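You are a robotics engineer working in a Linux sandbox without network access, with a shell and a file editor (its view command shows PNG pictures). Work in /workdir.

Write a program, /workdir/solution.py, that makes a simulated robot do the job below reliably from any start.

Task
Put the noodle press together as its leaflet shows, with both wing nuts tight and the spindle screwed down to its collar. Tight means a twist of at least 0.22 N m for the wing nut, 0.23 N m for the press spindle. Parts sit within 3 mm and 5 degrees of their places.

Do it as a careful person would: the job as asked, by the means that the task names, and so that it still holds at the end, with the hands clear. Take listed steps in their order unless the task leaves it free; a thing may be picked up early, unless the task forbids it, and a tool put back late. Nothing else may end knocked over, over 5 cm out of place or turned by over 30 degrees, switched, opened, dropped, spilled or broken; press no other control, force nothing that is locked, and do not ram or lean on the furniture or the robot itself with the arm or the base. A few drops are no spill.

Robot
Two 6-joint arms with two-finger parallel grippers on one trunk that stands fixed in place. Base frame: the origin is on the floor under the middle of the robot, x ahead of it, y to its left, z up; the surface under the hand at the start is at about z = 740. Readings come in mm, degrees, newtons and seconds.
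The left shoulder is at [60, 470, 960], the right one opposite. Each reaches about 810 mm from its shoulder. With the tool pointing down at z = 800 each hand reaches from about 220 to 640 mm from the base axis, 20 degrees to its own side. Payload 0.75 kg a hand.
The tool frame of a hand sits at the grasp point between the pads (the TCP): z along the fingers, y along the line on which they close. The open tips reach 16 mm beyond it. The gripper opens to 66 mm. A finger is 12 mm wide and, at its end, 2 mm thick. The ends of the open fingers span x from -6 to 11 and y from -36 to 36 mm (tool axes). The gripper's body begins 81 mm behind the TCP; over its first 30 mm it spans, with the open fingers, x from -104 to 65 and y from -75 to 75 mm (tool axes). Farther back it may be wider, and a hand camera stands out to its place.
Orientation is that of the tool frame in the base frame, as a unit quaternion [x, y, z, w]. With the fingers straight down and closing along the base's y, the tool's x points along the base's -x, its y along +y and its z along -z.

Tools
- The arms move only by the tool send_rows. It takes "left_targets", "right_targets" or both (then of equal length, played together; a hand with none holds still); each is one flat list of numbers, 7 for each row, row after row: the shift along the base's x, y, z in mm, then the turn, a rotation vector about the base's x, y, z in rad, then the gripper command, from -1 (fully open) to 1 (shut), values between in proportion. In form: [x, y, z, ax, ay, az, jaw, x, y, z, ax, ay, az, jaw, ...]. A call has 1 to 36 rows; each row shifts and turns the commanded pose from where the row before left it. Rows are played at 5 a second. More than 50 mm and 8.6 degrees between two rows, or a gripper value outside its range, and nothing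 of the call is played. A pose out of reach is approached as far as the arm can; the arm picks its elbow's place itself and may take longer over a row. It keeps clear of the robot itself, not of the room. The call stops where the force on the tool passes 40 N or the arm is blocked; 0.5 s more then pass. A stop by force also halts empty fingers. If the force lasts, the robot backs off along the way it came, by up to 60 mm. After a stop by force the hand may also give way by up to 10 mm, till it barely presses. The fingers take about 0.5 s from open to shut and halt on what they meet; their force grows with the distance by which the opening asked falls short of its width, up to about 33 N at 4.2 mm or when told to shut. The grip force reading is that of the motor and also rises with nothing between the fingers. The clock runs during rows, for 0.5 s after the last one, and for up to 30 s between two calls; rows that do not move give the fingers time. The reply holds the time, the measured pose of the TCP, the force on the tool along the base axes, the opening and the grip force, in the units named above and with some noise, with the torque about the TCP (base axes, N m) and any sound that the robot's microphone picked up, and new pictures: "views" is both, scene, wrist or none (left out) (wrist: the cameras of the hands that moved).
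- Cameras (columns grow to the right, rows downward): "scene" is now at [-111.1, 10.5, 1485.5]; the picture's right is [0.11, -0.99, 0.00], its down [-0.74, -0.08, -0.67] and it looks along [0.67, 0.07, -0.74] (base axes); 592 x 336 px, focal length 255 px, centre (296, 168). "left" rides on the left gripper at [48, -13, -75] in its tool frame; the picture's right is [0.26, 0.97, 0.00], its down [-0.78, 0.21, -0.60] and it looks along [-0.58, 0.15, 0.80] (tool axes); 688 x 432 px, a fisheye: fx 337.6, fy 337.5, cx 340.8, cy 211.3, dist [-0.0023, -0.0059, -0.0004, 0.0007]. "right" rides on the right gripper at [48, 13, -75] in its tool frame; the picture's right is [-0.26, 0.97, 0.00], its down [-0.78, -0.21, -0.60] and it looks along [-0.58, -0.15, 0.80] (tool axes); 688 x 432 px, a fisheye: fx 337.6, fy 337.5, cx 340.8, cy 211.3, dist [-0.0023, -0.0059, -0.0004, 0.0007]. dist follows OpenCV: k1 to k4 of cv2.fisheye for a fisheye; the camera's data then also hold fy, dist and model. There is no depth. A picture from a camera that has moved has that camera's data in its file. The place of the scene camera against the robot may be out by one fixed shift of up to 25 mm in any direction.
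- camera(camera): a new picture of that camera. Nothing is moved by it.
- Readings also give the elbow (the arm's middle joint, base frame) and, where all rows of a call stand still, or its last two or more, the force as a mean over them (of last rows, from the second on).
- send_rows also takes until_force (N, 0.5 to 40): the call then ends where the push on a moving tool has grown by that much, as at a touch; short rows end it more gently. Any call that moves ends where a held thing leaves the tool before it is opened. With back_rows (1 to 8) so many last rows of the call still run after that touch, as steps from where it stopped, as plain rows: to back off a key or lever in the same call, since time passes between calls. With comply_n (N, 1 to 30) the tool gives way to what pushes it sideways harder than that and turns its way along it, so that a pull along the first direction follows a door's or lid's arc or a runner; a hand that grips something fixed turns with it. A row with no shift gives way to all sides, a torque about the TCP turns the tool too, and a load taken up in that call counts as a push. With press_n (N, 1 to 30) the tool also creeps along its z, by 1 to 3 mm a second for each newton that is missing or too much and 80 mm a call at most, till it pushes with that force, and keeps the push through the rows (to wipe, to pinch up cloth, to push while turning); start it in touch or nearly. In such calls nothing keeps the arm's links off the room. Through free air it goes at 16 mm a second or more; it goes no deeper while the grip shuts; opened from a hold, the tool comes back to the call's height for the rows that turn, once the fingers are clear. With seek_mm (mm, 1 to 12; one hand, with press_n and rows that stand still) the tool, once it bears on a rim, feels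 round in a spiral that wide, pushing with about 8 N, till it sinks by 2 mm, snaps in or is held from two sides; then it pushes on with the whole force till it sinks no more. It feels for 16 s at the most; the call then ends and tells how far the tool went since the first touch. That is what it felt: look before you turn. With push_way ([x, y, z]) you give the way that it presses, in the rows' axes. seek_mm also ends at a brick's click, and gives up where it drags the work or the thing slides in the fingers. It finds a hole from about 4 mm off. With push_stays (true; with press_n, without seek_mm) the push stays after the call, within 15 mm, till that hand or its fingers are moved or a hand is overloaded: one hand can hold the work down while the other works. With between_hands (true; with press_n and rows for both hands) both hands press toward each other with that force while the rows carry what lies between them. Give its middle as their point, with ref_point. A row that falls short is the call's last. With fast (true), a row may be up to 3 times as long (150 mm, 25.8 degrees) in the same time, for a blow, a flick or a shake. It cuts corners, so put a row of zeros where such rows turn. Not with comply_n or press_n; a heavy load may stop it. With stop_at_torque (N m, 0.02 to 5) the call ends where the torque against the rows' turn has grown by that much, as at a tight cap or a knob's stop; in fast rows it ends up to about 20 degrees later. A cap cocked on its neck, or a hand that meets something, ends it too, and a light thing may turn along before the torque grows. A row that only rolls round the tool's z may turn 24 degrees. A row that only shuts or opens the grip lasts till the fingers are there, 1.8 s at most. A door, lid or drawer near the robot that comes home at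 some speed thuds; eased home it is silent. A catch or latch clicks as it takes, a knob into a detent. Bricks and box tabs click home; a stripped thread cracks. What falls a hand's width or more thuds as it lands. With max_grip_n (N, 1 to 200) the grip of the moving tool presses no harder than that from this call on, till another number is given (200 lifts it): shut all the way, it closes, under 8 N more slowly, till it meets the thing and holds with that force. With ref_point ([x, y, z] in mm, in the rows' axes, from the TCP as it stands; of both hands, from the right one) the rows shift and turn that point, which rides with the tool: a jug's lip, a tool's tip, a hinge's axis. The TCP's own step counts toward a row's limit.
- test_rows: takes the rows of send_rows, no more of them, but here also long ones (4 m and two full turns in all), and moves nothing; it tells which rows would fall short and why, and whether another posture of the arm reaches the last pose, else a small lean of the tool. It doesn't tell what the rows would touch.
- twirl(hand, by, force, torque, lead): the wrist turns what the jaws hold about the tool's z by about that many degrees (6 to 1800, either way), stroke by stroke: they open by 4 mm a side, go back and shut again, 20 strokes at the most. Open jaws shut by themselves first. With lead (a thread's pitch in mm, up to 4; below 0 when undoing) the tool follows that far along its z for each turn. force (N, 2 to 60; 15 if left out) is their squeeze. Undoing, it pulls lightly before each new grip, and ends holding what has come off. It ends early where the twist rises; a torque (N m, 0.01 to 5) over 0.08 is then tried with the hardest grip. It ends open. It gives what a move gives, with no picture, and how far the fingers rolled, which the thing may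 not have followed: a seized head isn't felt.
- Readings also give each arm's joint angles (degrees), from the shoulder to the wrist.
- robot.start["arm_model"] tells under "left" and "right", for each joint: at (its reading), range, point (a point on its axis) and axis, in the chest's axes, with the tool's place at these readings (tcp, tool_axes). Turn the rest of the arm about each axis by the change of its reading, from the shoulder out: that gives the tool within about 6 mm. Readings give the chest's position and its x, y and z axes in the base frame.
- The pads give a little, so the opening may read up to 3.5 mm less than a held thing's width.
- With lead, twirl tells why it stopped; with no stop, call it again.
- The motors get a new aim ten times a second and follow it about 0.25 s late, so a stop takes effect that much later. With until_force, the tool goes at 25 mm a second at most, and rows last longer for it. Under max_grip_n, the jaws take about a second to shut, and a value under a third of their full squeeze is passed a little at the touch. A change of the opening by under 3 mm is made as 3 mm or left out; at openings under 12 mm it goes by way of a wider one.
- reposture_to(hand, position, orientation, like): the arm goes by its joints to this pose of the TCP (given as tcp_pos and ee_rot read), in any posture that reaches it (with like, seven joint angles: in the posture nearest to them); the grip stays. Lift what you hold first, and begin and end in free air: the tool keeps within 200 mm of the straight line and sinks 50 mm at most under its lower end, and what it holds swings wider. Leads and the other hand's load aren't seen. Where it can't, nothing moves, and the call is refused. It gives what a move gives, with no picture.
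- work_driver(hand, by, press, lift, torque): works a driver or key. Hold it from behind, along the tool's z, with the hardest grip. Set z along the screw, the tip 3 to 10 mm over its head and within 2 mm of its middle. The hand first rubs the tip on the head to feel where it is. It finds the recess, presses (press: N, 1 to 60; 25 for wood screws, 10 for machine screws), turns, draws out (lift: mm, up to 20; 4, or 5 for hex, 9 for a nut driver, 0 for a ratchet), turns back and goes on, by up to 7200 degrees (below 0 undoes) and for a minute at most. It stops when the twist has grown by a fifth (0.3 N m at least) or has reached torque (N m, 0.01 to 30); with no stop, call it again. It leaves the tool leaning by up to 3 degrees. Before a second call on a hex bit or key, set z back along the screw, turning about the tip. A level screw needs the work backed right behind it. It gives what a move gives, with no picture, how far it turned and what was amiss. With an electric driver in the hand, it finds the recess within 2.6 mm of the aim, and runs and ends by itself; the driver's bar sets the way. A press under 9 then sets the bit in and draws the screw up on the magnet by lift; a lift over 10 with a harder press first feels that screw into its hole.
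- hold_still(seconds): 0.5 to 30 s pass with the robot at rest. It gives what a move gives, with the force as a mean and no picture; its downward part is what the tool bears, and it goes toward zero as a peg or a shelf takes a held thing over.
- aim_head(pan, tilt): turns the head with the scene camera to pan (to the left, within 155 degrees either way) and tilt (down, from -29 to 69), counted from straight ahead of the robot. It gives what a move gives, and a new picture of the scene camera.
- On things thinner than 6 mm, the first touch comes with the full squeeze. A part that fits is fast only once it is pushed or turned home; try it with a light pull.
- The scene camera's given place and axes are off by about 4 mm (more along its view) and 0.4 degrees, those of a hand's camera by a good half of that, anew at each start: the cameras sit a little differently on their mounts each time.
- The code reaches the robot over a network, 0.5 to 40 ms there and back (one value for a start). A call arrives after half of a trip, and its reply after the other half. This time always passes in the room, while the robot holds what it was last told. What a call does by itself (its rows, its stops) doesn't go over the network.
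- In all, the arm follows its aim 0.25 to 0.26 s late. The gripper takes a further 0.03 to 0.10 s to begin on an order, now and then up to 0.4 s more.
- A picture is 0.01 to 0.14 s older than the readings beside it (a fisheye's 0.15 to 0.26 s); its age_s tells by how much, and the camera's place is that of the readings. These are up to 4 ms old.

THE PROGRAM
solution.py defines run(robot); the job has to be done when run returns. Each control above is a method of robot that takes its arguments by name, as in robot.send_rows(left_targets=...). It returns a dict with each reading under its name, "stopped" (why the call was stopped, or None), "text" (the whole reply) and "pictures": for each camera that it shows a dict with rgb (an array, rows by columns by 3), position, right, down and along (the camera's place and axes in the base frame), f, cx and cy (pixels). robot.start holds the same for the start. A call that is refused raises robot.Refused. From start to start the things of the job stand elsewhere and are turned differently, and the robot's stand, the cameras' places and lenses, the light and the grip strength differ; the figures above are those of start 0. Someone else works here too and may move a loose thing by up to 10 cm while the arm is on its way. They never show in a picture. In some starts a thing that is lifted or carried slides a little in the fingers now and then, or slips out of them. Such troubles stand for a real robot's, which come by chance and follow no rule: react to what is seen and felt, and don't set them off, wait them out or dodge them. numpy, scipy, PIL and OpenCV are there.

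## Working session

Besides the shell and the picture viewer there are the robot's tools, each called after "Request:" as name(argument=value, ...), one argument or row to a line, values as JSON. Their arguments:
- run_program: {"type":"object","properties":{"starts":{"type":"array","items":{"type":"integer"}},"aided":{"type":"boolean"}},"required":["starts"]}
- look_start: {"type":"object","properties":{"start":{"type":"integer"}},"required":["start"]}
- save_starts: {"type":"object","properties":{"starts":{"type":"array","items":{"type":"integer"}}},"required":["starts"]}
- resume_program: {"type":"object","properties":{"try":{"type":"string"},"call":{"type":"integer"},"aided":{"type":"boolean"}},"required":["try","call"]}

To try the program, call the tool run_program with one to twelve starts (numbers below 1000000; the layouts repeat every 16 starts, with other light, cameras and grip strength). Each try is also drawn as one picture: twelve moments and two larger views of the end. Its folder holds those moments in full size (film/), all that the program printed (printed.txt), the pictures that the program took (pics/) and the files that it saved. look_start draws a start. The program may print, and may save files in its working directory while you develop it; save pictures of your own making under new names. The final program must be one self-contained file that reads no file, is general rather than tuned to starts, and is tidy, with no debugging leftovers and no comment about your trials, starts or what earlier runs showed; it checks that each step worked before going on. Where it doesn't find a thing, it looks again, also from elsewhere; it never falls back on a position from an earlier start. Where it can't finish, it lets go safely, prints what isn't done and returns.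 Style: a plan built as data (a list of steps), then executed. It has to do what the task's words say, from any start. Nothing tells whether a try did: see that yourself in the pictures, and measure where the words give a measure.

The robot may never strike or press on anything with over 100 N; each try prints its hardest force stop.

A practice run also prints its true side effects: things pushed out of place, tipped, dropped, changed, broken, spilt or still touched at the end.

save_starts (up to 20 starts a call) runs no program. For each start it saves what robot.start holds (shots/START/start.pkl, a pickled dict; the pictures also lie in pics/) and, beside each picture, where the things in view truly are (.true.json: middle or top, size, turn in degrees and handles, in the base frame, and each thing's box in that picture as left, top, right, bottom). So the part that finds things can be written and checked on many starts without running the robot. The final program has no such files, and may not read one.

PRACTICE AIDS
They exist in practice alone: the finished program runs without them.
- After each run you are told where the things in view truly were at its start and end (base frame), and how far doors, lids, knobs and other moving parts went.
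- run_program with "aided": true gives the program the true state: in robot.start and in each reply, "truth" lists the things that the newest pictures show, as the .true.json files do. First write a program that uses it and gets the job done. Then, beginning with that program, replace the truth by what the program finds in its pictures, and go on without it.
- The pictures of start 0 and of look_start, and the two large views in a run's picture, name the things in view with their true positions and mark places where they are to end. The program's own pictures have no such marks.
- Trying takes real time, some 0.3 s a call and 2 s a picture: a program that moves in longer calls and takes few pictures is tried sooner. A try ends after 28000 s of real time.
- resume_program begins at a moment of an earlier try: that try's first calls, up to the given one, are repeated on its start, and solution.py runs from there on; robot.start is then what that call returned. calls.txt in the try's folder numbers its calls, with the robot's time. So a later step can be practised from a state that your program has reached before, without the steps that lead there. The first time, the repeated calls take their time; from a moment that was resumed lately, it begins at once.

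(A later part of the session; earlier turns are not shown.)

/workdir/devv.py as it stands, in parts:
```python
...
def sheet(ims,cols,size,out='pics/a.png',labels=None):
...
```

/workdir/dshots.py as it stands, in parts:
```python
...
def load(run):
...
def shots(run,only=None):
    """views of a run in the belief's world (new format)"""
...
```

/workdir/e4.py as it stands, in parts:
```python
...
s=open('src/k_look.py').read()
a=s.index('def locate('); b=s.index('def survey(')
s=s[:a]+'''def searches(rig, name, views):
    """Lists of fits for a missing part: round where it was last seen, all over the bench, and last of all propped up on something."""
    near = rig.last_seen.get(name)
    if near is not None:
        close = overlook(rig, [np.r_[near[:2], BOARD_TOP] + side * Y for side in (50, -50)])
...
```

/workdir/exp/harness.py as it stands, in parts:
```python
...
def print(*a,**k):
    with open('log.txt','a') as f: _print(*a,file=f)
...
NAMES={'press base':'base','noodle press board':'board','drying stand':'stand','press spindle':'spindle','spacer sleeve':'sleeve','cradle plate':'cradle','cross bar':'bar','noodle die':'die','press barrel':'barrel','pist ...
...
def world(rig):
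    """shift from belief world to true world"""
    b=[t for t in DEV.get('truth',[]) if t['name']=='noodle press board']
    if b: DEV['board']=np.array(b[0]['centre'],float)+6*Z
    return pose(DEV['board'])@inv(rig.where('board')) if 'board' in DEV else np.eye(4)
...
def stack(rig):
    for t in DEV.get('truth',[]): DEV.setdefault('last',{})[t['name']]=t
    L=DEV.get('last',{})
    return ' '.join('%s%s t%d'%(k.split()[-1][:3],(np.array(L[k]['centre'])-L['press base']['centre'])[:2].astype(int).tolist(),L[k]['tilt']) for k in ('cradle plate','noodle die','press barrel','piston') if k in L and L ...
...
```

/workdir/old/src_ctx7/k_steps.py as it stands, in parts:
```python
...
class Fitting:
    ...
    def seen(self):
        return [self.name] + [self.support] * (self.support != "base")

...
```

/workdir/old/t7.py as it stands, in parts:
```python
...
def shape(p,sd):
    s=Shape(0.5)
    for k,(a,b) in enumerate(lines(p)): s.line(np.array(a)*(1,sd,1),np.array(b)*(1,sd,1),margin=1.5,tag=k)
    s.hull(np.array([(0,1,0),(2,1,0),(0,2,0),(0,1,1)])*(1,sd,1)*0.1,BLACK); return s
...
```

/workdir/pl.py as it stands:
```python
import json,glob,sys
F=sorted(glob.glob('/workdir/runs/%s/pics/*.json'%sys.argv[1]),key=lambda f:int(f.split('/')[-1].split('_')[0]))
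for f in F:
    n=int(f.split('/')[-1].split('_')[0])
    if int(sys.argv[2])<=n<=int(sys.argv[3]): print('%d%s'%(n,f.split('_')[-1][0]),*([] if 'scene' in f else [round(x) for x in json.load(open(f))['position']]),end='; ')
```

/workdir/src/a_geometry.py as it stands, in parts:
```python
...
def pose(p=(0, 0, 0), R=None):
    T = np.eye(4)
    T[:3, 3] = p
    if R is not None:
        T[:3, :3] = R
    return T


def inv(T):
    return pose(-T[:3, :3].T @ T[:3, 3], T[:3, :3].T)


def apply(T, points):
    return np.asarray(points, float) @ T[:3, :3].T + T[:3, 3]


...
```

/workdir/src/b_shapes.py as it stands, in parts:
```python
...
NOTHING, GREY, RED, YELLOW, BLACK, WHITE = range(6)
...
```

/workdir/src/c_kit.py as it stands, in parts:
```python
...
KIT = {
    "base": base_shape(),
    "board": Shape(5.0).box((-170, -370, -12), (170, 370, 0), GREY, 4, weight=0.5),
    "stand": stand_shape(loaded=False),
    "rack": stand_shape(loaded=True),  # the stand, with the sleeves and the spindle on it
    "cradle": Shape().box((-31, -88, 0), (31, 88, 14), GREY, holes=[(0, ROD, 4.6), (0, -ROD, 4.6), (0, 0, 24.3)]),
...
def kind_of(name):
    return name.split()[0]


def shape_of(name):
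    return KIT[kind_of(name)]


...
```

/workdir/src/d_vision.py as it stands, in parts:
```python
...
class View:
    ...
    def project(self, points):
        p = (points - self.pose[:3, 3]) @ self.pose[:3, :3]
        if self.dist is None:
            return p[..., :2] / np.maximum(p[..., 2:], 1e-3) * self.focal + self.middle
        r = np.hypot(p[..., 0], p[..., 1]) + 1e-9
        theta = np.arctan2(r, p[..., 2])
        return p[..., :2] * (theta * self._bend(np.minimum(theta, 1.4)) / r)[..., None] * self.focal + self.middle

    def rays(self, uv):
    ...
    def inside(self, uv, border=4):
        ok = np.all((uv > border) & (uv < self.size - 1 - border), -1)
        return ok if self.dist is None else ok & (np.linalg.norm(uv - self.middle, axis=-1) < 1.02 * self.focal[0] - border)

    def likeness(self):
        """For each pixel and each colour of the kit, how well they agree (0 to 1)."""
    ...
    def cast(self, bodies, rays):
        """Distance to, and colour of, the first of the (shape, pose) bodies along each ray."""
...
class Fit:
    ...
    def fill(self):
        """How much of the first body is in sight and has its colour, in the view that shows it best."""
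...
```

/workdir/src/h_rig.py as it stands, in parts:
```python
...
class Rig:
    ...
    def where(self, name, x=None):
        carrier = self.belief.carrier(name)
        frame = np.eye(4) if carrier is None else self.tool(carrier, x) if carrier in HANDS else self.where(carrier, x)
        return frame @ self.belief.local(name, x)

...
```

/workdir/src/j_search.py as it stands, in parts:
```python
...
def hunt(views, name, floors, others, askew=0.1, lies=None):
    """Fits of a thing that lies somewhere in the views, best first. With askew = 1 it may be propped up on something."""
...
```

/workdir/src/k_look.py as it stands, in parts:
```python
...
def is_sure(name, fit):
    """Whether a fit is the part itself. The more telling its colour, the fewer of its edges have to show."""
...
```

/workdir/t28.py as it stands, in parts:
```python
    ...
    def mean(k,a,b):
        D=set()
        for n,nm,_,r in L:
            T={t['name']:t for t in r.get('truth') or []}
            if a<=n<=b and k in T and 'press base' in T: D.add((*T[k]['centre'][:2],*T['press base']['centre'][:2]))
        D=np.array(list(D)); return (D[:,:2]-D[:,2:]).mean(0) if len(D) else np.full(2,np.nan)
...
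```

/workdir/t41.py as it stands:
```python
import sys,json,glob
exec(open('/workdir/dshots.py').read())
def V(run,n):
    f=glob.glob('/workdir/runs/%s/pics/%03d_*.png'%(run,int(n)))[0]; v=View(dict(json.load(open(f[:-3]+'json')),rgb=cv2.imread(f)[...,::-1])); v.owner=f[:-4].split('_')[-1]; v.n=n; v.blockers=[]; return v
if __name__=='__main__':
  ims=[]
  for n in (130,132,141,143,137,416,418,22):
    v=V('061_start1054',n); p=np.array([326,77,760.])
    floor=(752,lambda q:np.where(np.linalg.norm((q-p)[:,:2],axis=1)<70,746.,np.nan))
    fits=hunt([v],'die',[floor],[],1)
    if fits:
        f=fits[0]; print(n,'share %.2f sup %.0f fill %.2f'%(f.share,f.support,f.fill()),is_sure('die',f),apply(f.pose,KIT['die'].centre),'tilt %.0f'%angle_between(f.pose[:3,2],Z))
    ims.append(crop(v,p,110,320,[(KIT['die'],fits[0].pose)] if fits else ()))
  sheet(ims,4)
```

Request:
run_program(
  starts=[1056,1057,1058,1060,1062,1067],
)

```text
start 1056: the program ran to its end; ended at 2994 s after 1061 calls; force stops 0; side effects: none; picture: runs/067_start1056/film.png
truly, at the start (base frame, mm): cradle plate middle [319.0, 354.0, 759.0], turned -107.0 degrees; noodle die middle [558.0, 207.0, 764.0], turned 111.0 degrees; press barrel middle [493.0, 360.0, 789.0], turned -16.0 degrees; piston middle [487.0, 434.0, 769.0], turned 5.0 degrees; spacer sleeve middle [527.0, -157.0, 807.0], turned -90.0 degrees; spacer sleeve middle [527.0, -207.0, 807.0], turned -90.0 degrees; cross bar middle [432.0, 290.0, 760.0], turned -90.0 degrees; wing nut middle [341.0, -124.0, 761.0], turned 100.0 degrees; wing nut middle [614.0, -258.0, 761.0], turned -21.0 degrees; press spindle middle [527.0, -265.0, 803.0], turned 0.0 degrees; press base middle [457.0, 40.0, 857.0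], turned -90.0 degrees; noodle press board middle [457.0, 40.0, 746.0], turned -90.0 degrees; drying stand middle [527.0, -215.0, 775.0], turned -90.0 degrees; staff t-shirt middle [624.0, 572.0, 784.0], its own corners (two of the hem, then the upper outer ends) [[530.0, 564.0, 744.0], [635.0, 591.0, 742.0], [544.0, 443.0, 752.0], [554.0, 632.0, 741.0]], the middle of its top edge [735.0, 540.0, 745.0], 12% lying open
truly, at the end (base frame, mm): cradle plate middle [456.0, 41.0, 834.0], turned 90.0 degrees; noodle die middle [456.0, 42.0, 845.0], turned -12.0 degrees; press barrel middle [457.0, 42.0, 881.0], turned 169.0 degrees; piston middle [456.0, 41.0, 872.0], turned -162.0 degrees; spacer sleeve middle [458.0, 110.0, 886.0], turned -59.0 degrees; spacer sleeve middle [458.0, -30.0, 886.0], turned -134.0 degrees; cross bar middle [457.0, 39.0, 939.0], turned -90.0 degrees; wing nut middle [457.0, 110.0, 958.0], turned 95.0 degrees; wing nut middle [457.0, -30.0, 958.0], turned -175.0 degrees; press spindle middle [457.0, 39.0, 950.0], turned 90.0 degrees; drying stand middle [526.0, -215.0, 775.0], turned -90.0 degrees; staff t-shirt middle [624.0, 572.0, 784.0], its own corners (two of the hem, then the upper outer ends) [[530.0, 564.0, 744.0], [635.0, 591.0, 742.0], [544.0, 443.0, 752.0], [554.0, 632.0, 741.0]], the middle of its top edge [735.0, 540.0, 745.0], 12% lying open
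Done: find the press.
Done: find the parts.
Done: fetch parts that will be hard to reach.
Done: slide the cradle plate down the rods.
Done: set the die in the cradle, cup up.
Done: stand the barrel in the die.
Done: drop the piston into the barrel, seat up.
Done: see that the barrel stands in the middle.
Done: put the first sleeve on its rod.
Done: put the second sleeve on its rod.
Done: lay the cross bar on the sleeves.
Setback at 'screw the first wing nut tight': the nut left has slipped out of the fingers.
The nut left is down, and took a twist of 0.41 N m.
Done: screw the first wing nut tight.
Setback at 'screw the second wing nut tight': the nut right has slipped out of the fingers.
The nut right is down, and took a twist of 0.47 N m.
Done: screw the second wing nut tight.
The spindle is down, and took a twist of 0.45 N m.
Done: screw the spindle down to its collar.

start 1057: the program ran to its end; ended at 4268 s after 1142 calls; force stops 0; side effects: none; picture: runs/067_start1057/film.png
truly, at the start (base frame, mm): cradle plate middle [242.0, 340.0, 759.0], turned -90.0 degrees; noodle die middle [419.0, 301.0, 764.0], turned 91.0 degrees; press barrel middle [332.0, 516.0, 765.0], turned -6.0 degrees; piston middle [467.0, 412.0, 781.0], turned 126.0 degrees; spacer sleeve middle [427.0, -107.0, 807.0], turned -90.0 degrees; spacer sleeve middle [427.0, -157.0, 807.0], turned -90.0 degrees; cross bar middle [332.0, 340.0, 760.0], turned -90.0 degrees; wing nut middle [240.0, -21.0, 761.0], turned 90.0 degrees; wing nut middle [329.0, -55.0, 761.0], turned 120.0 degrees; press spindle middle [427.0, -215.0, 803.0], turned 0.0 degrees; press base middle [357.0, 90.0, 857.0], turned -90.0 degrees; noodle press board middle [357.0, 90.0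, 746.0], turned -90.0 degrees; drying stand middle [427.0, -165.0, 775.0], turned -90.0 degrees; staff t-shirt middle [524.0, 622.0, 784.0], its own corners (two of the hem, then the upper outer ends) [[430.0, 614.0, 744.0], [535.0, 641.0, 742.0], [444.0, 493.0, 752.0], [454.0, 682.0, 741.0]], the middle of its top edge [635.0, 590.0, 745.0], 12% lying open; noodle press leaflet middle [653.0, 194.0, 873.0], turned -88.0 degrees
truly, at the end (base frame, mm): cradle plate middle [358.0, 90.0, 834.0], turned 90.0 degrees; noodle die middle [357.0, 90.0, 845.0], turned 68.0 degrees; press barrel middle [357.0, 90.0, 881.0], turned 162.0 degrees; piston middle [357.0, 90.0, 872.0], turned 173.0 degrees; spacer sleeve middle [358.0, 160.0, 886.0], turned -57.0 degrees; spacer sleeve middle [358.0, 19.0, 886.0], turned 9.0 degrees; cross bar middle [357.0, 91.0, 939.0], turned -90.0 degrees; wing nut middle [357.0, 160.0, 958.0], turned -71.0 degrees; wing nut middle [313.0, -128.0, 760.0], turned -166.0 degrees; press spindle middle [427.0, -215.0, 803.0], turned 0.0 degrees; drying stand middle [427.0, -165.0, 775.0], turned -90.0 degrees; staff t-shirt middle [524.0, 622.0, 784.0], its own corners (two of the hem, then the upper outer ends) [[430.0, 614.0, 744.0], [535.0, 641.0, 742.0], [444.0, 493.0, 752.0], [454.0, 682.0, 741.0]], the middle of its top edge [635.0, 590.0, 745.0], 12% lying open; press base middle [357.0, 90.0, 857.0], turned -90.0 degrees
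Done: find the press.
Done: find the parts.
Done: fetch parts that will be hard to reach.
Done: slide the cradle plate down the rods.
Done: set the die in the cradle, cup up.
Done: stand the barrel in the die.
Done: drop the piston into the barrel, seat up.
Done: see that the barrel stands in the middle.
Done: put the first sleeve on its rod.
Done: put the second sleeve on its rod.
Done: lay the cross bar on the sleeves.
The nut left is down, and took a twist of 0.41 N m.
Done: screw the first wing nut tight.
Setback at 'screw the second wing nut tight': the nut right is nowhere to be seen.
Setback at 'screw the second wing nut tight': the nut right is nowhere to be seen.
Setback at 'screw the second wing nut tight': the nut right is nowhere to be seen.
Setback at 'screw the second wing nut tight': the nut right is nowhere to be seen.
Setback at 'screw the second wing nut tight': the nut right is nowhere to be seen.
Setback at 'screw the second wing nut tight': the nut right is nowhere to be seen.
Setback at 'screw the second wing nut tight': the nut right is nowhere to be seen.
Setback at 'screw the second wing nut tight': the nut right is nowhere to be seen.
NOT done: screw the second wing nut tight.
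NOT done: screw the spindle down to its collar.

start 1058: the program ran to its end; ended at 2471 s after 964 calls; force stops 0; side effects: none; picture: runs/067_start1058/film.png
truly, at the start (base frame, mm): cradle plate middle [342.0, 290.0, 759.0], turned -90.0 degrees; noodle die middle [578.0, 184.0, 764.0], turned 144.0 degrees; press barrel middle [572.0, 295.0, 789.0], turned -90.0 degrees; piston middle [512.0, 365.0, 781.0], turned -90.0 degrees; spacer sleeve middle [527.0, -157.0, 807.0], turned -90.0 degrees; spacer sleeve middle [527.0, -207.0, 807.0], turned -90.0 degrees; cross bar middle [432.0, 290.0, 760.0], turned -90.0 degrees; wing nut middle [589.0, -24.0, 760.0], turned -71.0 degrees; wing nut middle [292.0, -44.0, 760.0], turned 84.0 degrees; press spindle middle [527.0, -265.0, 803.0], turned 0.0 degrees; press base middle [457.0, 40.0, 857.0], turned -90.0 degrees; noodle press board middle [457.0, 40.0, 746.0], turned -90.0 degrees; drying stand middle [527.0, -215.0, 775.0], turned -90.0 degrees
truly, at the end (base frame, mm): cradle plate middle [456.0, 40.0, 834.0], turned 90.0 degrees; noodle die middle [456.0, 41.0, 845.0], turned 129.0 degrees; press barrel middle [457.0, 41.0, 881.0], turned -74.0 degrees; piston middle [456.0, 41.0, 872.0], turned 101.0 degrees; spacer sleeve middle [458.0, 110.0, 886.0], turned -61.0 degrees; spacer sleeve middle [457.0, -29.0, 886.0], turned -131.0 degrees; cross bar middle [457.0, 39.0, 939.0], turned -90.0 degrees; wing nut middle [457.0, 110.0, 958.0], turned -98.0 degrees; wing nut middle [457.0, -30.0, 958.0], turned 167.0 degrees; press spindle middle [457.0, 39.0, 950.0], turned 90.0 degrees; drying stand middle [526.0, -216.0, 775.0], turned -90.0 degrees; staff t-shirt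 middle [624.0, 572.0, 784.0], its own corners (two of the hem, then the upper outer ends) [[530.0, 564.0, 744.0], [635.0, 591.0, 742.0], [544.0, 443.0, 752.0], [554.0, 632.0, 741.0]], the middle of its top edge [735.0, 540.0, 745.0], 12% lying open
Done: find the press.
Done: find the parts.
Done: fetch parts that will be hard to reach.
Done: slide the cradle plate down the rods.
Done: set the die in the cradle, cup up.
Done: stand the barrel in the die.
Done: drop the piston into the barrel, seat up.
Done: see that the barrel stands in the middle.
Done: put the first sleeve on its rod.
Done: put the second sleeve on its rod.
Done: lay the cross bar on the sleeves.
Setback at 'screw the first wing nut tight': the nut left has slipped out of the fingers.
The nut left is down, and took a twist of 0.43 N m.
Done: screw the first wing nut tight.
The nut right is down, and took a twist of 0.46 N m.
Done: screw the second wing nut tight.
The spindle is down, and took a twist of 0.66 N m.
Done: screw the spindle down to its collar.

start 1060: the program ran to its end; ended at 2299 s after 901 calls; force stops 0; side effects: none; picture: runs/067_start1060/film.png
truly, at the start (base frame, mm): cradle plate middle [276.0, 380.0, 759.0], turned -109.0 degrees; noodle die middle [281.0, 26.0, 764.0], turned -25.0 degrees; press barrel middle [433.0, 449.0, 777.0], turned -57.0 degrees; piston middle [524.0, 381.0, 781.0], turned 132.0 degrees; spacer sleeve middle [477.0, -157.0, 807.0], turned -90.0 degrees; spacer sleeve middle [477.0, -207.0, 807.0], turned -90.0 degrees; cross bar middle [476.0, 264.0, 760.0], turned 158.0 degrees; wing nut middle [389.0, -182.0, 761.0], turned 16.0 degrees; wing nut middle [258.0, -283.0, 761.0], turned -121.0 degrees; press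 spindle middle [477.0, -265.0, 803.0], turned 0.0 degrees; press base middle [407.0, 40.0, 857.0], turned -90.0 degrees; noodle press board middle [407.0, 40.0, 746.0], turned -90.0 degrees; drying stand middle [477.0, -215.0, 775.0], turned -90.0 degrees; noodle press leaflet middle [709.0, 22.0, 873.0], turned -95.0 degrees
truly, at the end (base frame, mm): cradle plate middle [407.0, 40.0, 834.0], turned 90.0 degrees; noodle die middle [406.0, 40.0, 845.0], turned 126.0 degrees; press barrel middle [408.0, 40.0, 881.0], turned 98.0 degrees; piston middle [408.0, 41.0, 872.0], turned 12.0 degrees; spacer sleeve middle [408.0, 111.0, 886.0], turned -34.0 degrees; spacer sleeve middle [407.0, -30.0, 886.0], turned -135.0 degrees; cross bar middle [407.0, 41.0, 939.0], turned -91.0 degrees; wing nut middle [407.0, 110.0, 958.0], turned 62.0 degrees; wing nut middle [407.0, -30.0, 958.0], turned 164.0 degrees; press spindle middle [407.0, 41.0, 950.0], turned 90.0 degrees; drying stand middle [474.0, -217.0, 775.0], turned -89.0 degrees; staff t-shirt middle [574.0, 573.0, 784.0], its own corners (two of the hem, then the upper outer ends) [[480.0, 564.0, 744.0], [584.0, 592.0, 742.0], [493.0, 443.0, 752.0], [504.0, 632.0, 741.0]], the middle of its top edge [685.0, 540.0, 745.0], 12% lying open
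Done: find the press.
Done: find the parts.
Done: fetch parts that will be hard to reach.
Setback at 'slide the cradle plate down the rods': the cradle has slipped out of the fingers.
Done: slide the cradle plate down the rods.
Done: set the die in the cradle, cup up.
Done: stand the barrel in the die.
Done: drop the piston into the barrel, seat up.
Done: see that the barrel stands in the middle.
Done: put the first sleeve on its rod.
Done: put the second sleeve on its rod.
Done: lay the cross bar on the sleeves.
The nut left is down, and took a twist of 0.41 N m.
Done: screw the first wing nut tight.
The nut right is down, and took a twist of 0.43 N m.
Done: screw the second wing nut tight.
The spindle is down, and took a twist of 0.51 N m.
Done: screw the spindle down to its collar.

start 1062: the program ran to its end; ended at 2749 s after 1129 calls; force stops 0; side effects: none; picture: runs/067_start1062/film.png
truly, at the start (base frame, mm): cradle plate middle [392.0, 190.0, 759.0], turned -90.0 degrees; noodle die middle [638.0, 237.0, 764.0], turned 146.0 degrees; press barrel middle [524.0, 344.0, 777.0], turned 110.0 degrees; piston middle [562.0, 265.0, 781.0], turned -90.0 degrees; spacer sleeve middle [577.0, -257.0, 807.0], turned -90.0 degrees; spacer sleeve middle [577.0, -307.0, 807.0], turned -90.0 degrees; cross bar middle [482.0, 190.0, 760.0], turned -90.0 degrees; press spindle middle [577.0, -365.0, 803.0], turned 0.0 degrees; press base middle [507.0, -60.0, 857.0], turned -90.0 degrees
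truly, at the end (base frame, mm): cradle plate middle [506.0, -60.0, 834.0], turned -90.0 degrees; noodle die middle [506.0, -60.0, 845.0], turned 14.0 degrees; press barrel middle [507.0, -60.0, 881.0], turned 156.0 degrees; piston middle [508.0, -59.0, 872.0], turned -42.0 degrees; spacer sleeve middle [507.0, 11.0, 886.0], turned -98.0 degrees; spacer sleeve middle [507.0, -130.0, 886.0], turned 43.0 degrees; cross bar middle [506.0, -59.0, 939.0], turned -90.0 degrees; wing nut middle [507.0, -130.0, 958.0], turned 158.0 degrees; wing nut middle [507.0, 10.0, 958.0], turned -28.0 degrees; press spindle middle [506.0, -59.0, 950.0], turned 30.0 degrees; drying stand middle [577.0, -315.0, 775.0], turned -90.0 degrees
Done: find the press.
Done: find the parts.
Done: fetch parts that will be hard to reach.
Done: slide the cradle plate down the rods.
Done: set the die in the cradle, cup up.
Done: stand the barrel in the die.
Done: drop the piston into the barrel, seat up.
Done: see that the barrel stands in the middle.
Setback at 'put the first sleeve on its rod': the sleeve left has slipped out of the fingers.
Done: put the first sleeve on its rod.
Done: put the second sleeve on its rod.
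Setback at 'lay the cross bar on the sleeves': the bar has slipped out of the fingers.
Done: lay the cross bar on the sleeves.
The nut left is down, and took a twist of 0.48 N m.
Done: screw the first wing nut tight.
The nut right is down, and took a twist of 0.43 N m.
Done: screw the second wing nut tight.
The spindle is down, and took a twist of 0.53 N m.
Done: screw the spindle down to its collar.

start 1067: the program ran to its end; ended at 2418 s after 946 calls; force stops 0; side effects: none; picture: runs/067_start1067/film.png
truly, at the start (base frame, mm): cradle plate middle [323.0, 373.0, 759.0], turned 95.0 degrees; noodle die middle [304.0, 92.0, 764.0], turned -161.0 degrees; press barrel middle [568.0, 408.0, 789.0], turned -42.0 degrees; piston middle [397.0, 515.0, 760.0], turned -176.0 degrees; spacer sleeve middle [527.0, -107.0, 807.0], turned -90.0 degrees; spacer sleeve middle [527.0, -157.0, 807.0], turned -90.0 degrees; cross bar middle [432.0, 340.0, 760.0], turned -90.0 degrees; wing nut middle [427.0, -45.0, 761.0], turned 176.0 degrees; wing nut middle [281.0, -47.0, 750.0], turned 60.0 degrees; press base middle [457.0, 90.0, 857.0], turned -90.0 degrees; noodle press board middle [457.0, 90.0, 746.0], turned -90.0 degrees; drying stand middle [527.0, -165.0, 775.0], turned -90.0 degrees; staff t-shirt middle [624.0, 623.0, 784.0], its own corners (two of the hem, then the upper outer ends) [[530.0, 614.0, 744.0], [634.0, 642.0, 742.0], [543.0, 493.0, 752.0], [554.0, 682.0, 741.0]], the middle of its top edge [735.0, 590.0, 745.0], 12% lying open; noodle press leaflet middle [757.0, 39.0, 873.0], turned -86.0 degrees
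truly, at the end (base frame, mm): cradle plate middle [457.0, 90.0, 834.0], turned -90.0 degrees; noodle die middle [456.0, 91.0, 845.0], turned -162.0 degrees; press barrel middle [457.0, 91.0, 881.0], turned 111.0 degrees; piston middle [458.0, 92.0, 872.0], turned 92.0 degrees; spacer sleeve middle [457.0, 160.0, 886.0], turned -59.0 degrees; spacer sleeve middle [457.0, 21.0, 886.0], turned -18.0 degrees; cross bar middle [456.0, 91.0, 939.0], turned 90.0 degrees; wing nut middle [457.0, 20.0, 958.0], turned 81.0 degrees; wing nut middle [457.0, 160.0, 958.0], turned -38.0 degrees; press spindle middle [456.0, 91.0, 950.0], turned 34.0 degrees; drying stand middle [526.0, -168.0, 775.0], turned -90.0 degrees
Done: find the press.
Done: find the parts.
Done: fetch parts that will be hard to reach.
Done: slide the cradle plate down the rods.
Done: set the die in the cradle, cup up.
Done: stand the barrel in the die.
Done: drop the piston into the barrel, seat up.
Done: see that the barrel stands in the middle.
Done: put the first sleeve on its rod.
Done: put the second sleeve on its rod.
Done: lay the cross bar on the sleeves.
The nut left is down, and took a twist of 0.41 N m.
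Done: screw the first wing nut tight.
The nut right is down, and took a twist of 0.45 N m.
Done: screw the second wing nut tight.
The spindle is down, and took a twist of 0.42 N m.
Done: screw the spindle down to its collar.
```

```bash
cd /workdir
python3 pl.py 067_start1057 560 860; echo; cat rp.py; cat dshots.py
```

```text
594l 429 282 1019; 597r 311 -124 889; 600r 414 -82 922; 602r 322 -20 904; 604r 322 -20 875; 615r 314 -116 902; 622r 295 -199 891; 624r 381 -156 892; 626r 304 -158 910; 628r 360 -122 1066; 630r 362 -219 1067; 632s; 634r 296 -194 890; 636r 384 -153 890; 638r 305 -155 910; 642l 432 253 943; 644l 286 246 922; 647l 449 562 1051; 649l 446 374 1049; 652l 285 225 1048; 656r 388 -278 1065; 658r 401 -136 1051; 660s; 662l 475 565 1066; 664l 336 494 1049; 666l 455 261 1063; 669r 221 -137 1067; 672r 497 -383 1051; 674s; 676r 476 -309 885; 678r 354 -283 934; 680r 380 -281 907; 683r 328 -185 908; 685r 262 -97 918; 688r 185 6 985; 691l 157 162 1042; 694r 361 -118 1066; 696r 362 -221 1066; 698s; 700r 298 -195 889; 702r 383 -152 891; 704r 305 -156 907; 707l 445 274 923; 709l 288 243 922; 711l 449 559 1055; 713l 446 374 1048; 716l 286 224 1047; 719r 388 -278 1066; 721r 402 -136 1052; 723s; 725r 439 -304 931; 727r 536 -261 912; 730r 388 -313 889; 732r 489 -272 924; 735l 476 563 1066; 737l 337 495 1050; 739l 455 259 1062; 742r 221 -140 1067; 746r 499 -384 1049; 748s; 751r 375 -284 903; 753r 479 -291 917; 756r 222 -255 914; 758r 247 -110 913; 761l 155 164 1042; 764r 362 -118 1063; 766r 362 -220 1067; 768s; 770r 297 -194 890; 772r 383 -153 890; 774r 305 -155 908; 777l 447 274 924; 779l 287 244 922; 781l 448 558 1054; 783l 446 374 1049; 786l 286 225 1048; 789r 389 -278 1066; 791r 402 -136 1051; 793s; 795l 264 89 1015; 797l 287 -52 1064; 801r 390 -287 900; 803r 343 -216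 952; 806l 475 562 1066; 808l 337 495 1050; 810l 454 260 1064; 813r 221 -137 1070; 816r 497 -385 1049; 818s; 820l 264 193 994; 822l 417 216 995; 826r 387 -294 897; 828r 469 -284 933; 831r 222 -210 915; 833r 246 -67 911; 836l 156 163 1043; 840r 360 -118 1066; 842r 363 -220 1067; 844s; 846r 298 -195 889; 848r 382 -153 892; 850r 306 -155 908; 853l 447 567 1050; 855l 446 373 1048; 858l 286 225 1048; 
"""rp.py RUN x y z radius n n n..: crops of a plain run's pictures round a point"""
import sys,json,glob
exec(open('/workdir/dshots.py').read())
run=sys.argv[1]; p=np.array(list(map(float,sys.argv[2:5]))); r=int(sys.argv[5]); ims=[]
for n in sys.argv[6:]:
    f=glob.glob('/workdir/runs/%s/pics/%03d_*.png'%(run,int(n)))[0]; v=View(dict(json.load(open(f[:-3]+'json')),rgb=cv2.imread(f)[...,::-1])); v.owner=f[:-4].split('_')[-1]; v.n=n
    ims.append(crop(v,p,r,320))
sheet(ims,4)
import pickle,glob,time
exec(''.join(open(f).read() for f in sorted(glob.glob('/workdir/src/*.py'))))
np.set_printoptions(precision=1,suppress=True,linewidth=200)
H=open('/workdir/exp/harness.py').read(); exec(H[H.index('NAMES='):H.index('DEV=')])
def load(run):
    out=[]
    for s in pickle.load(open('/workdir/runs/%s/shots.pkl'%run,'rb')):
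        v=View(s['picture']); v.pose=s['pose']; v.owner=s['owner']; v.tag=s['tag']; v.truth=s['truth']; v.blockers=[]
        for h,((fore,tool),w) in s['arms'].items():
            upper=pose(shoulder(h),align(Z,fore[:3,3]-shoulder(h)))
            v.blockers+=[(sh,T,2.5) for sh,T in hand_bodies(tool,w)+[(LINK,fore),(LINK,upper)] if h!=v.owner or sh in FINGERS.values()]
        out.append(v)
    return out
def drawn(v,bodies,sc=1,box=None):
    im=cv2.resize(np.clip(v.rgb,0,255).astype('uint8')[...,::-1],None,fx=sc,fy=sc,interpolation=cv2.INTER_CUBIC)
    if bodies:
        e=Edges(v,bodies,step=3.0/max(sc/1.5,1))
        for p in e.uv: cv2.circle(im,tuple(int(x) for x in np.rint((p+0.5)*sc-0.5)),0 if sc<2 else 1,(0,255,0),-1)
    if box is not None:
        u,r=box; im=cv2.getRectSubPix(im,(int(2*r*sc),)*2,tuple(map(float,(u+0.5)*sc)))
    return im if v.owner=='scene' else im[::-1,::-1].copy()
def sheet(ims,cols,path='/workdir/pics/a.png'):
    Hh,W=max(i.shape[0] for i in ims),max(i.shape[1] for i in ims); ims=[np.pad(i,((0,Hh-i.shape[0]),(0,W-i.shape[1]),(0,0))) for i in ims]
    while len(ims)%cols: ims.append(0*ims[0])
    cv2.imwrite(path,np.vstack([np.hstack(ims[i:i+cols]) for i in range(0,len(ims),cols)]))
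def truths(V):
    tt={}; nuts=[]
    for v in V:
        tt.update({k:x for k,x in truth_things(v.truth).items() if not k.startswith('nut')})
        for t in v.truth:
            if t['name']=='wing nut':
                nuts=[n for n in nuts if np.linalg.norm(np.array(t['centre'])-n['centre'])>15]+[t]
    B=tt['base'][1]
    def floor(p):
        q=np.abs(apply(inv(B),p)); return np.where((q[:,0]<170)&(q[:,1]<370),752.,np.where((q[:,0]<230)&(q[:,1]<480),740.,np.nan))
    return tt,nuts,B,floor
import json
def run_views(run):
    """(call, view with the read pose, reply) for each picture of a run"""
    L=pickle.load(open('/workdir/runs/%s/log.pkl'%run,'rb')); files=[f for f in sorted(glob.glob('/workdir/runs/%s/pics/*.png'%run)) if '/000_' not in f]; metas=[json.load(open(f[:-3]+'json')) for f in files]; out=[]
    for n,nm,a,r in L:
        for h,p in r.get('pictures',{}).items():
            k=min(range(len(files)),key=lambda k:np.abs(np.array(metas[k]['position'])-p['position']).sum())
            v=View(dict(p,rgb=cv2.imread(files[k])[...,::-1])); v.owner=h; v.truth=r.get('truth',[])
            v.blockers=[(sh,T,4) for sh,T in hand_bodies(pose(r[h+'_tcp_pos'],Rotation.from_quat(r[h+'_ee_rot']).as_matrix()),r[h+'_gripper_width'])[1:]] if h!='scene' else []
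            out.append((n,v,r))
    return out
def shots(run,only=None):
    """views of a run in the belief's world (new format)"""
    files=[f for f in sorted(glob.glob('/workdir/runs/%s/pics/*.png'%run)) if '/000_' not in f]; metas=[json.load(open(f[:-3]+'json')) for f in files]; out={}
    for s in pickle.load(open('/workdir/runs/%s/shots.pkl'%run,'rb')):
        if only and s['n'] not in only: continue
        p=s['picture']; k=min(range(len(files)),key=lambda k:np.abs(np.array(metas[k]['position'])-p['position']).sum()+50*np.abs(np.array(metas[k]['along'])-p['along']).sum()+0.001*abs(int(files[k].split('/')[-1][:3] if files[k].split('/')[-1][3]=='_' else files[k].split('/')[-1][:4])-s['n']))
        v=View(dict(p,rgb=cv2.imread(files[k])[...,::-1])); v.pose=s['pose']; v.owner=s['owner']; v.truth=s['truth']; v.blockers=[]; v.things=s['things']; v.world=s['world']; v.file=files[k]; v.n=s['n']
        for h,((fore,tool),w) in s['arms'].items():
            upper=pose(shoulder(h),align(Z,fore[:3,3]-shoulder(h)))
            v.blockers+=[(sh,T,2.5) for sh,T in hand_bodies(tool,w)+[(LINK,fore),(LINK,upper)] if h!=v.owner or sh in FINGERS.values()]
        out[s['n']]=v
    return out
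def crop(v,p,r=60,size=240,bodies=()):
    im=drawn(v,bodies,2,(v.project(np.array(p,float)),r)); im=cv2.resize(im,(size,size),interpolation=cv2.INTER_CUBIC); cv2.putText(im,str(v.n),(3,14),0,0.5,(0,255,0),1); return im
```

```bash
cd /workdir && python3 rp.py 067_start1057 313 -128 760 90 597 600 602 604 615 622 624 626 628 630 634 636
```

```text
(no output)
```

View /workdir/pics/a.png

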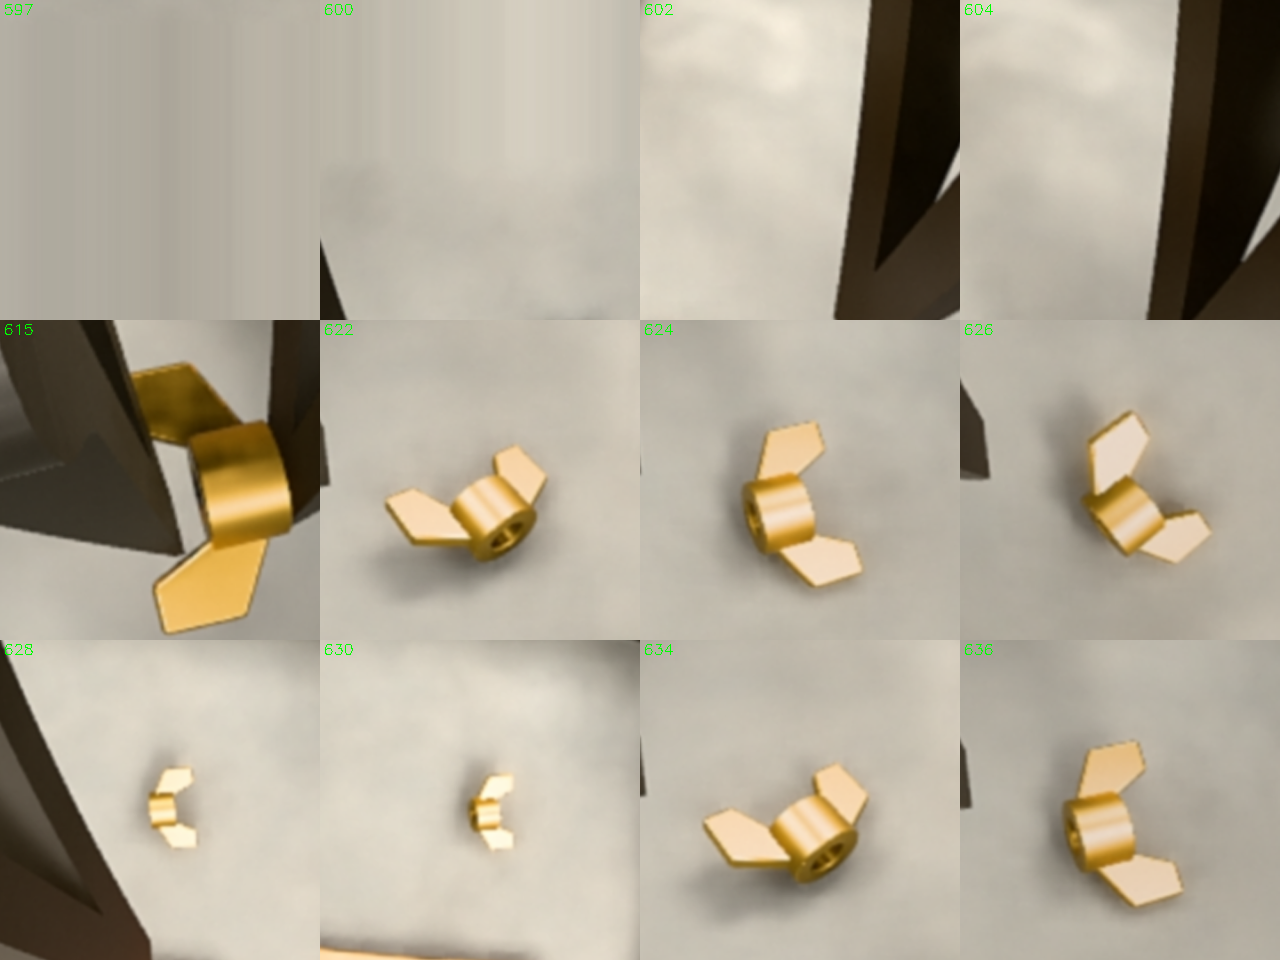

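```bash
cd /workdir && cat > t44.py <<'E'
from t41 import *
ims=[]
for run,name,p,ns in (('067_start1057','nut right',(313,-128,760.),(622,624,626,628,630,634,636)),('061_start1054','die',(326,77,760.),(130,132))):
  for n in ns:
    v=V(run,n); p=np.array(p)
    floor=(752,lambda q:np.where(np.linalg.norm((q-p)[:,:2],axis=1)<70,752.,np.nan))
    fits=hunt([v],name,[floor],[],1)
    coarse=v.rgb[::4,::4].reshape(-1,3); level=coarse.mean(1); plain=coarse[(level>60)&(level<225)&(np.ptp(coarse,axis=1)<0.4*level)]; cast=np.median(plain/plain.mean(1,keepdims=True),0)
    if fits:
        f=fits[0]; uv=v.project(apply(f.pose,[(15,0,14),(-15,0,14)])).astype(int)
        print(n,'share %.2f sup %.0f fill %.2f'%(f.share,f.support,f.fill()),is_sure(name,f),'cast',(100*cast).round(),'wings',v.rgb[uv[:,1],uv[:,0]].round().tolist())
    y=v.likeness()[...,YELLOW]; 
    if n in (622,626,630,130): ims+= [np.clip(v.rgb,0,255).astype('uint8')[...,::-1],np.dstack([y*255]*3).astype('uint8')]
sheet([cv2.resize(i,None,fx=.5,fy=.5) for i in ims],4)
E
python3 t44.py; ls runs | grep -c .; ls runs/*/shots.pkl | wc -l; nproc; free -g | head -2
```

```text
622 share 0.43 sup 73 fill 0.44 False cast [105. 101.  93.] wings [[248.0, 219.0, 183.0], [248.0, 214.0, 172.0]]
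624 share 0.34 sup 52 fill 0.33 False cast [105. 101.  94.] wings [[242.0, 207.0, 162.0], [244.0, 220.0, 194.0]]
626 share 0.39 sup 63 fill 0.35 False cast [105. 101.  93.] wings [[233.0, 215.0, 199.0], [231.0, 209.0, 185.0]]
628 share 0.27 sup 23 fill 0.24 False cast [106. 101.  93.] wings [[255.0, 243.0, 211.0], [255.0, 246.0, 219.0]]
630 share 0.25 sup 21 fill 0.26 False cast [106. 101.  93.] wings [[255.0, 249.0, 226.0], [254.0, 249.0, 227.0]]
634 share 0.41 sup 73 fill 0.41 False cast [105. 101.  93.] wings [[248.0, 220.0, 187.0], [247.0, 215.0, 175.0]]
636 share 0.36 sup 58 fill 0.39 False cast [105. 101.  94.] wings [[230.0, 193.0, 142.0], [233.0, 208.0, 182.0]]
130 share 0.33 sup 117 fill 0.43 False cast [104. 101.  95.] wings [[240.0, 214.0, 173.0], [239.0, 217.0, 182.0]]
132 share 0.48 sup 106 fill 0.40 False cast [104. 101.  95.] wings [[224.0, 198.0, 155.0], [228.0, 208.0, 177.0]]
182
129
2
               total        used        free      shared  buff/cache   available
Mem:               3           0           3           0           0           3
```

View /workdir/pics/a.png

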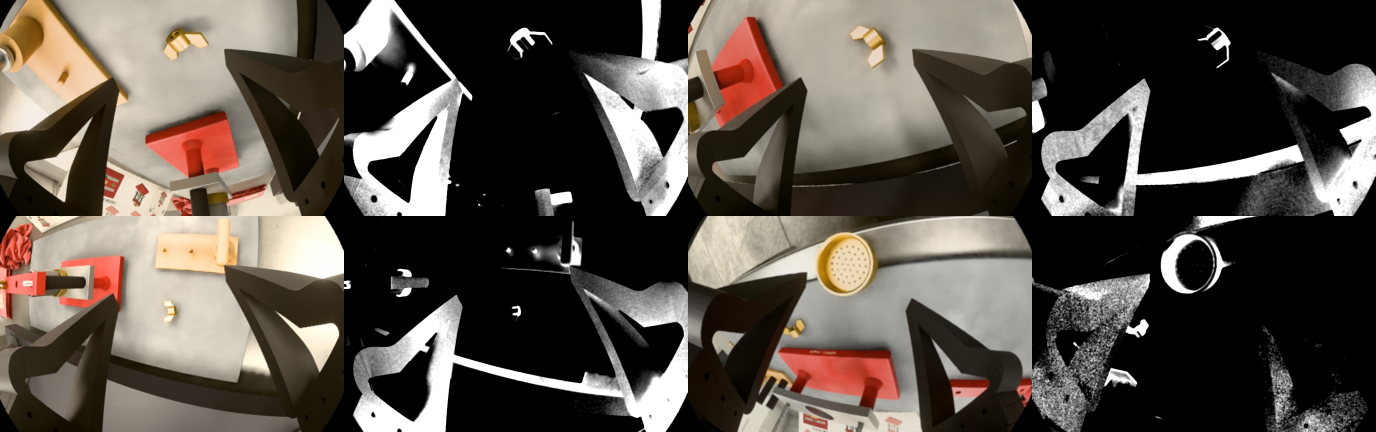

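```bash
cd /workdir && cat > t45.py <<'E'
exec(open('/workdir/dshots.py').read())
import os
runs=[r.split('/')[-2] for r in sorted(glob.glob('/workdir/runs/0[3-6]*/shots.pkl')) if int(r.split('/')[-2][:3])>=38]
rnd=np.random.default_rng(0); out=[]; seen=set(); t0=time.time()
for run in runs:
    S=pickle.load(open('/workdir/runs/%s/shots.pkl'%run,'rb')); st=run.split('start')[-1]
    S=[s for s in S if s['owner']!='scene' and len(s['things'])>=13]
    if len(S)<12 or st in seen: continue
    seen.add(st)
    for n,v in shots(run,{s['n'] for s in rnd.choice(S,min(14,len(S)),replace=False)}).items():
        st_=3; uv=np.stack(np.meshgrid(np.arange(1,688,st_),np.arange(1,432,st_)),-1); sh=uv.shape[:2]; uv=uv.reshape(-1,2); rays=v.rays(uv.astype(float))
        names=list(v.things); D=np.array([v.cast([(shape_of(k),v.things[k])],rays)[0] for k in names]); lab=np.where(np.isfinite(D.min(0)),D.argmin(0),-1)
        bad=np.isfinite(v.cast([(s,T,5) for s,T,_ in v.blockers],rays)[0])|~v.inside(uv,10)
        for k,nm in enumerate(names):
            if nm in('board','base'): continue
            c=apply(v.world@v.things[nm],shape_of(nm).centre); L=[t['centre'] for t in v.truth if NAMES.get(t['name'])==kind_of(nm)]
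            if not L or min(np.linalg.norm(c-x) for x in L)>2.2: bad|=lab==k
        for t in v.truth:
            kd=NAMES.get(t['name'])
            if kd in('nut','die','stand','spindle'):
                c=apply(inv(v.world),np.array(t['centre'],float))-v.pose[:3,3]; near=np.linalg.norm(np.cross(rays,c),axis=1)<KIT[kd].radius+3
                bad|=near&~np.isin(lab,[k for k,nm in enumerate(names) if kind_of(nm)==kd])
        L2=lab.reshape(sh).astype(np.float32); K=np.ones((3,3)); bad|=(cv2.dilate(L2,K)!=cv2.erode(L2,K)).ravel()
        hit=v.pose[:3,3]+rays*((740-v.pose[2,3])/np.minimum(rays[:,2],-1e-3))[:,None]; loc=apply(inv(v.things['board']),hit)
        kinds=np.array([kind_of(x) for x in names]+['far'])[lab]; kinds=np.where((lab<0)&(np.abs(loc[:,0])<200)&(np.abs(loc[:,1]+60)<480),'table',kinds)
        coarse=v.rgb[::4,::4].reshape(-1,3); level=coarse.mean(1); plain=coarse[(level>60)&(level<225)&(np.ptp(coarse,axis=1)<0.4*level)]; cast=np.median(plain/plain.mean(1,keepdims=True),0)
        px=cv2.GaussianBlur(v.rgb,(0,0),0.7)[uv[:,1],uv[:,0]]
        for kd in set(kinds):
            i=np.flatnonzero((kinds==kd)&~bad)
            if len(i)>8: i=rnd.choice(i,min(len(i),300),replace=False); out.append((run,n,str(kd),cast,np.median(plain.mean(1)),px[i]))
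pickle.dump(out,open('/workdir/pixels.pkl','wb')); print(len(seen),len(out),time.time()-t0)
E
timeout 550 python3 t45.py
cat > t46.py <<'E'
import pickle,numpy as np,cv2
O=pickle.load(open('/workdir/pixels.pkl','rb')); ims=[]
for feat in (0,1):
  for kd in ('nut','die','stand','board','table','piston','cradle','far'):
    P=np.vstack([np.c_[o[5]/o[3],o[5].max(1)] for o in O if o[2]==kd]); r,g,b,m=P.T; lv=np.maximum(r,g)+20
    f=(np.minimum(r,g)-b)/lv if feat==0 else (r-b)/lv
    Hh=np.histogram2d(f,m,(70,42),((-0.1,0.6),(4,256)))[0]; im=cv2.applyColorMap((255*(Hh/Hh.max())**0.35).astype('uint8'),cv2.COLORMAP_INFERNO); im=cv2.resize(im,None,fx=4,fy=6,interpolation=0)
    for y in (0,.1,.2,.3): im[int((y+.1)*600),::3]=(0,255,0)
    im=im[::-1].copy(); cv2.putText(im,kd+(' g-b' if feat==0 else ' r-b'),(3,14),0,.5,(255,255,255)); im[:,-1]=255; ims.append(im)
cv2.imwrite('/workdir/pics/a.png',np.vstack([np.hstack(ims[:8]),np.hstack(ims[8:])]))
E
python3 t46.py
```

```text
Traceback (most recent call last):
  File "/workdir/t45.py", line 10, in <module>
    for n,v in shots(run,{s['n'] for s in rnd.choice(S,min(14,len(S)),replace=False)}).items():
               ~~~~~^^^^^^^^^^^^^^^^^^^^^^^^^^^^^^^^^^^^^^^^^^^^^^^^^^^^^^^^^^^^^^^^^^
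  File "<string>", line 53, in shots
ValueError: min() iterable argument is empty
Traceback (most recent call last):
  File "/workdir/t46.py", line 2, in <module>
    O=pickle.load(open('/workdir/pixels.pkl','rb')); ims=[]
                  ~~~~^^^^^^^^^^^^^^^^^^^^^^^^^^^^
FileNotFoundError: [Errno 2] No such file or directory: '/workdir/pixels.pkl'
```

View /workdir/pics/a.png

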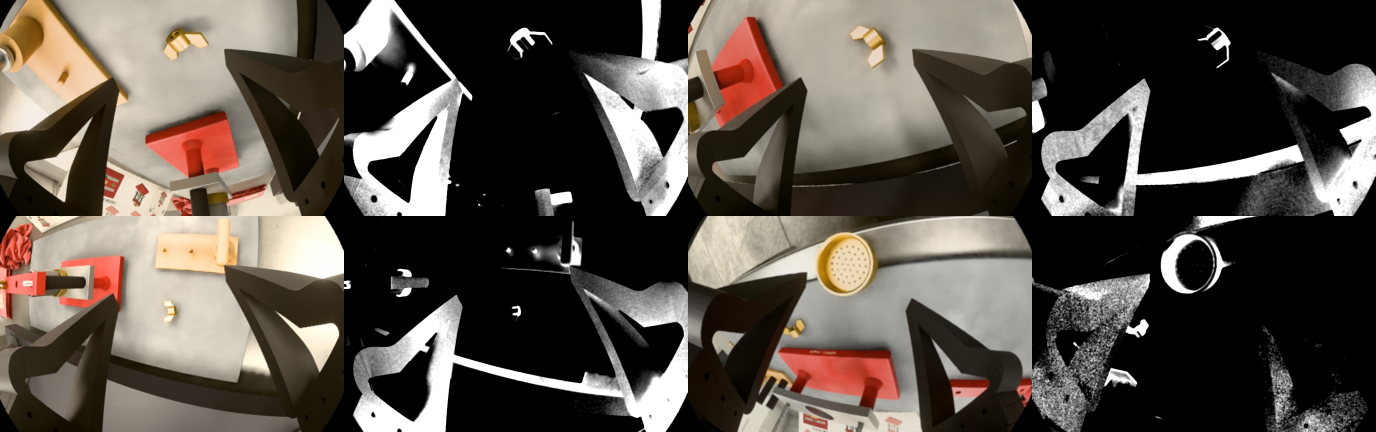

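```bash
cd /workdir && for d in runs/*/; do n=$(ls $d/pics 2>/dev/null | grep -c png); [ $n -gt 20 ] && echo -n "$(basename $d):$n:$(ls $d | grep -c shots.pkl) "; done; echo; sed -i "s/^for run in runs:/for run in [r for r in runs if len(glob.glob('\/workdir\/runs\/%s\/pics\/*.png'%r))>20]:/" t45.py && timeout 550 python3 t45.py && python3 t46.py
```

```text
039_start32:299:1 039_start35:134:1 039_start38:148:1 039_start40:134:1 039_start44:145:1 039_start47:123:1 040_start32:133:1 040_start50:173:1 040_start52:136:1 040_start55:142:1 040_start57:124:1 040_start61:154:1 041_start49:237:1 041_start50:179:1 041_start53:36:1 041_start57:329:1 041_start59:152:1 041_start62:35:1 043_start65:356:1 043_start66:737:1 043_start70:222:1 043_start73:368:1 043_start74:242:1 043_start77:55:1 044_start74:44:1 045_start74:86:1 047_start74:122:1 049_start74:48:1 050_start82:137:1 050_start86:177:1 050_start87:69:1 050_start89:135:1 050_start93:163:1 050_start94:136:1 051_start100:62:1 051_start107:61:1 051_start87:60:1 051_start89:68:1 051_start93:72:1 051_start97:54:1 052_start101:87:1 052_start102:95:1 052_start103:76:1 052_start104:78:1 052_start109:88:1 052_start110:87:1 053_start111:260:1 053_start112:156:1 053_start113:148:1 053_start115:148:1 053_start119:200:1 053_start122:155:1 054_start111:110:1 054_start114:111:1 054_start117:105:1 054_start123:130:1 054_start126:122:1 054_start131:125:1 055_start111:93:1 055_start114:107:1 055_start117:93:1 055_start123:101:1 055_start126:99:1 055_start131:104:1 056_start127:138:1 056_start130:149:1 056_start131:145:1 056_start133:163:1 056_start139:145:1 056_start142:146:1 057_start1029:245:0 057_start1030:226:0 057_start1032:160:0 057_start1033:143:0 057_start1034:154:0 057_start1036:160:0 060_start1030:37:1 061_start1043:169:0 061_start1045:140:0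 061_start1047:157:0 061_start1053:169:0 061_start1054:327:0 061_start1055:136:0 066_start1043:30:1 066_start1054:30:1 067_start1056:191:0 067_start1057:357:0 067_start1058:159:0 067_start1060:143:0 067_start1062:178:0 067_start1067:144:0 
55 5207 56.673545837402344
```

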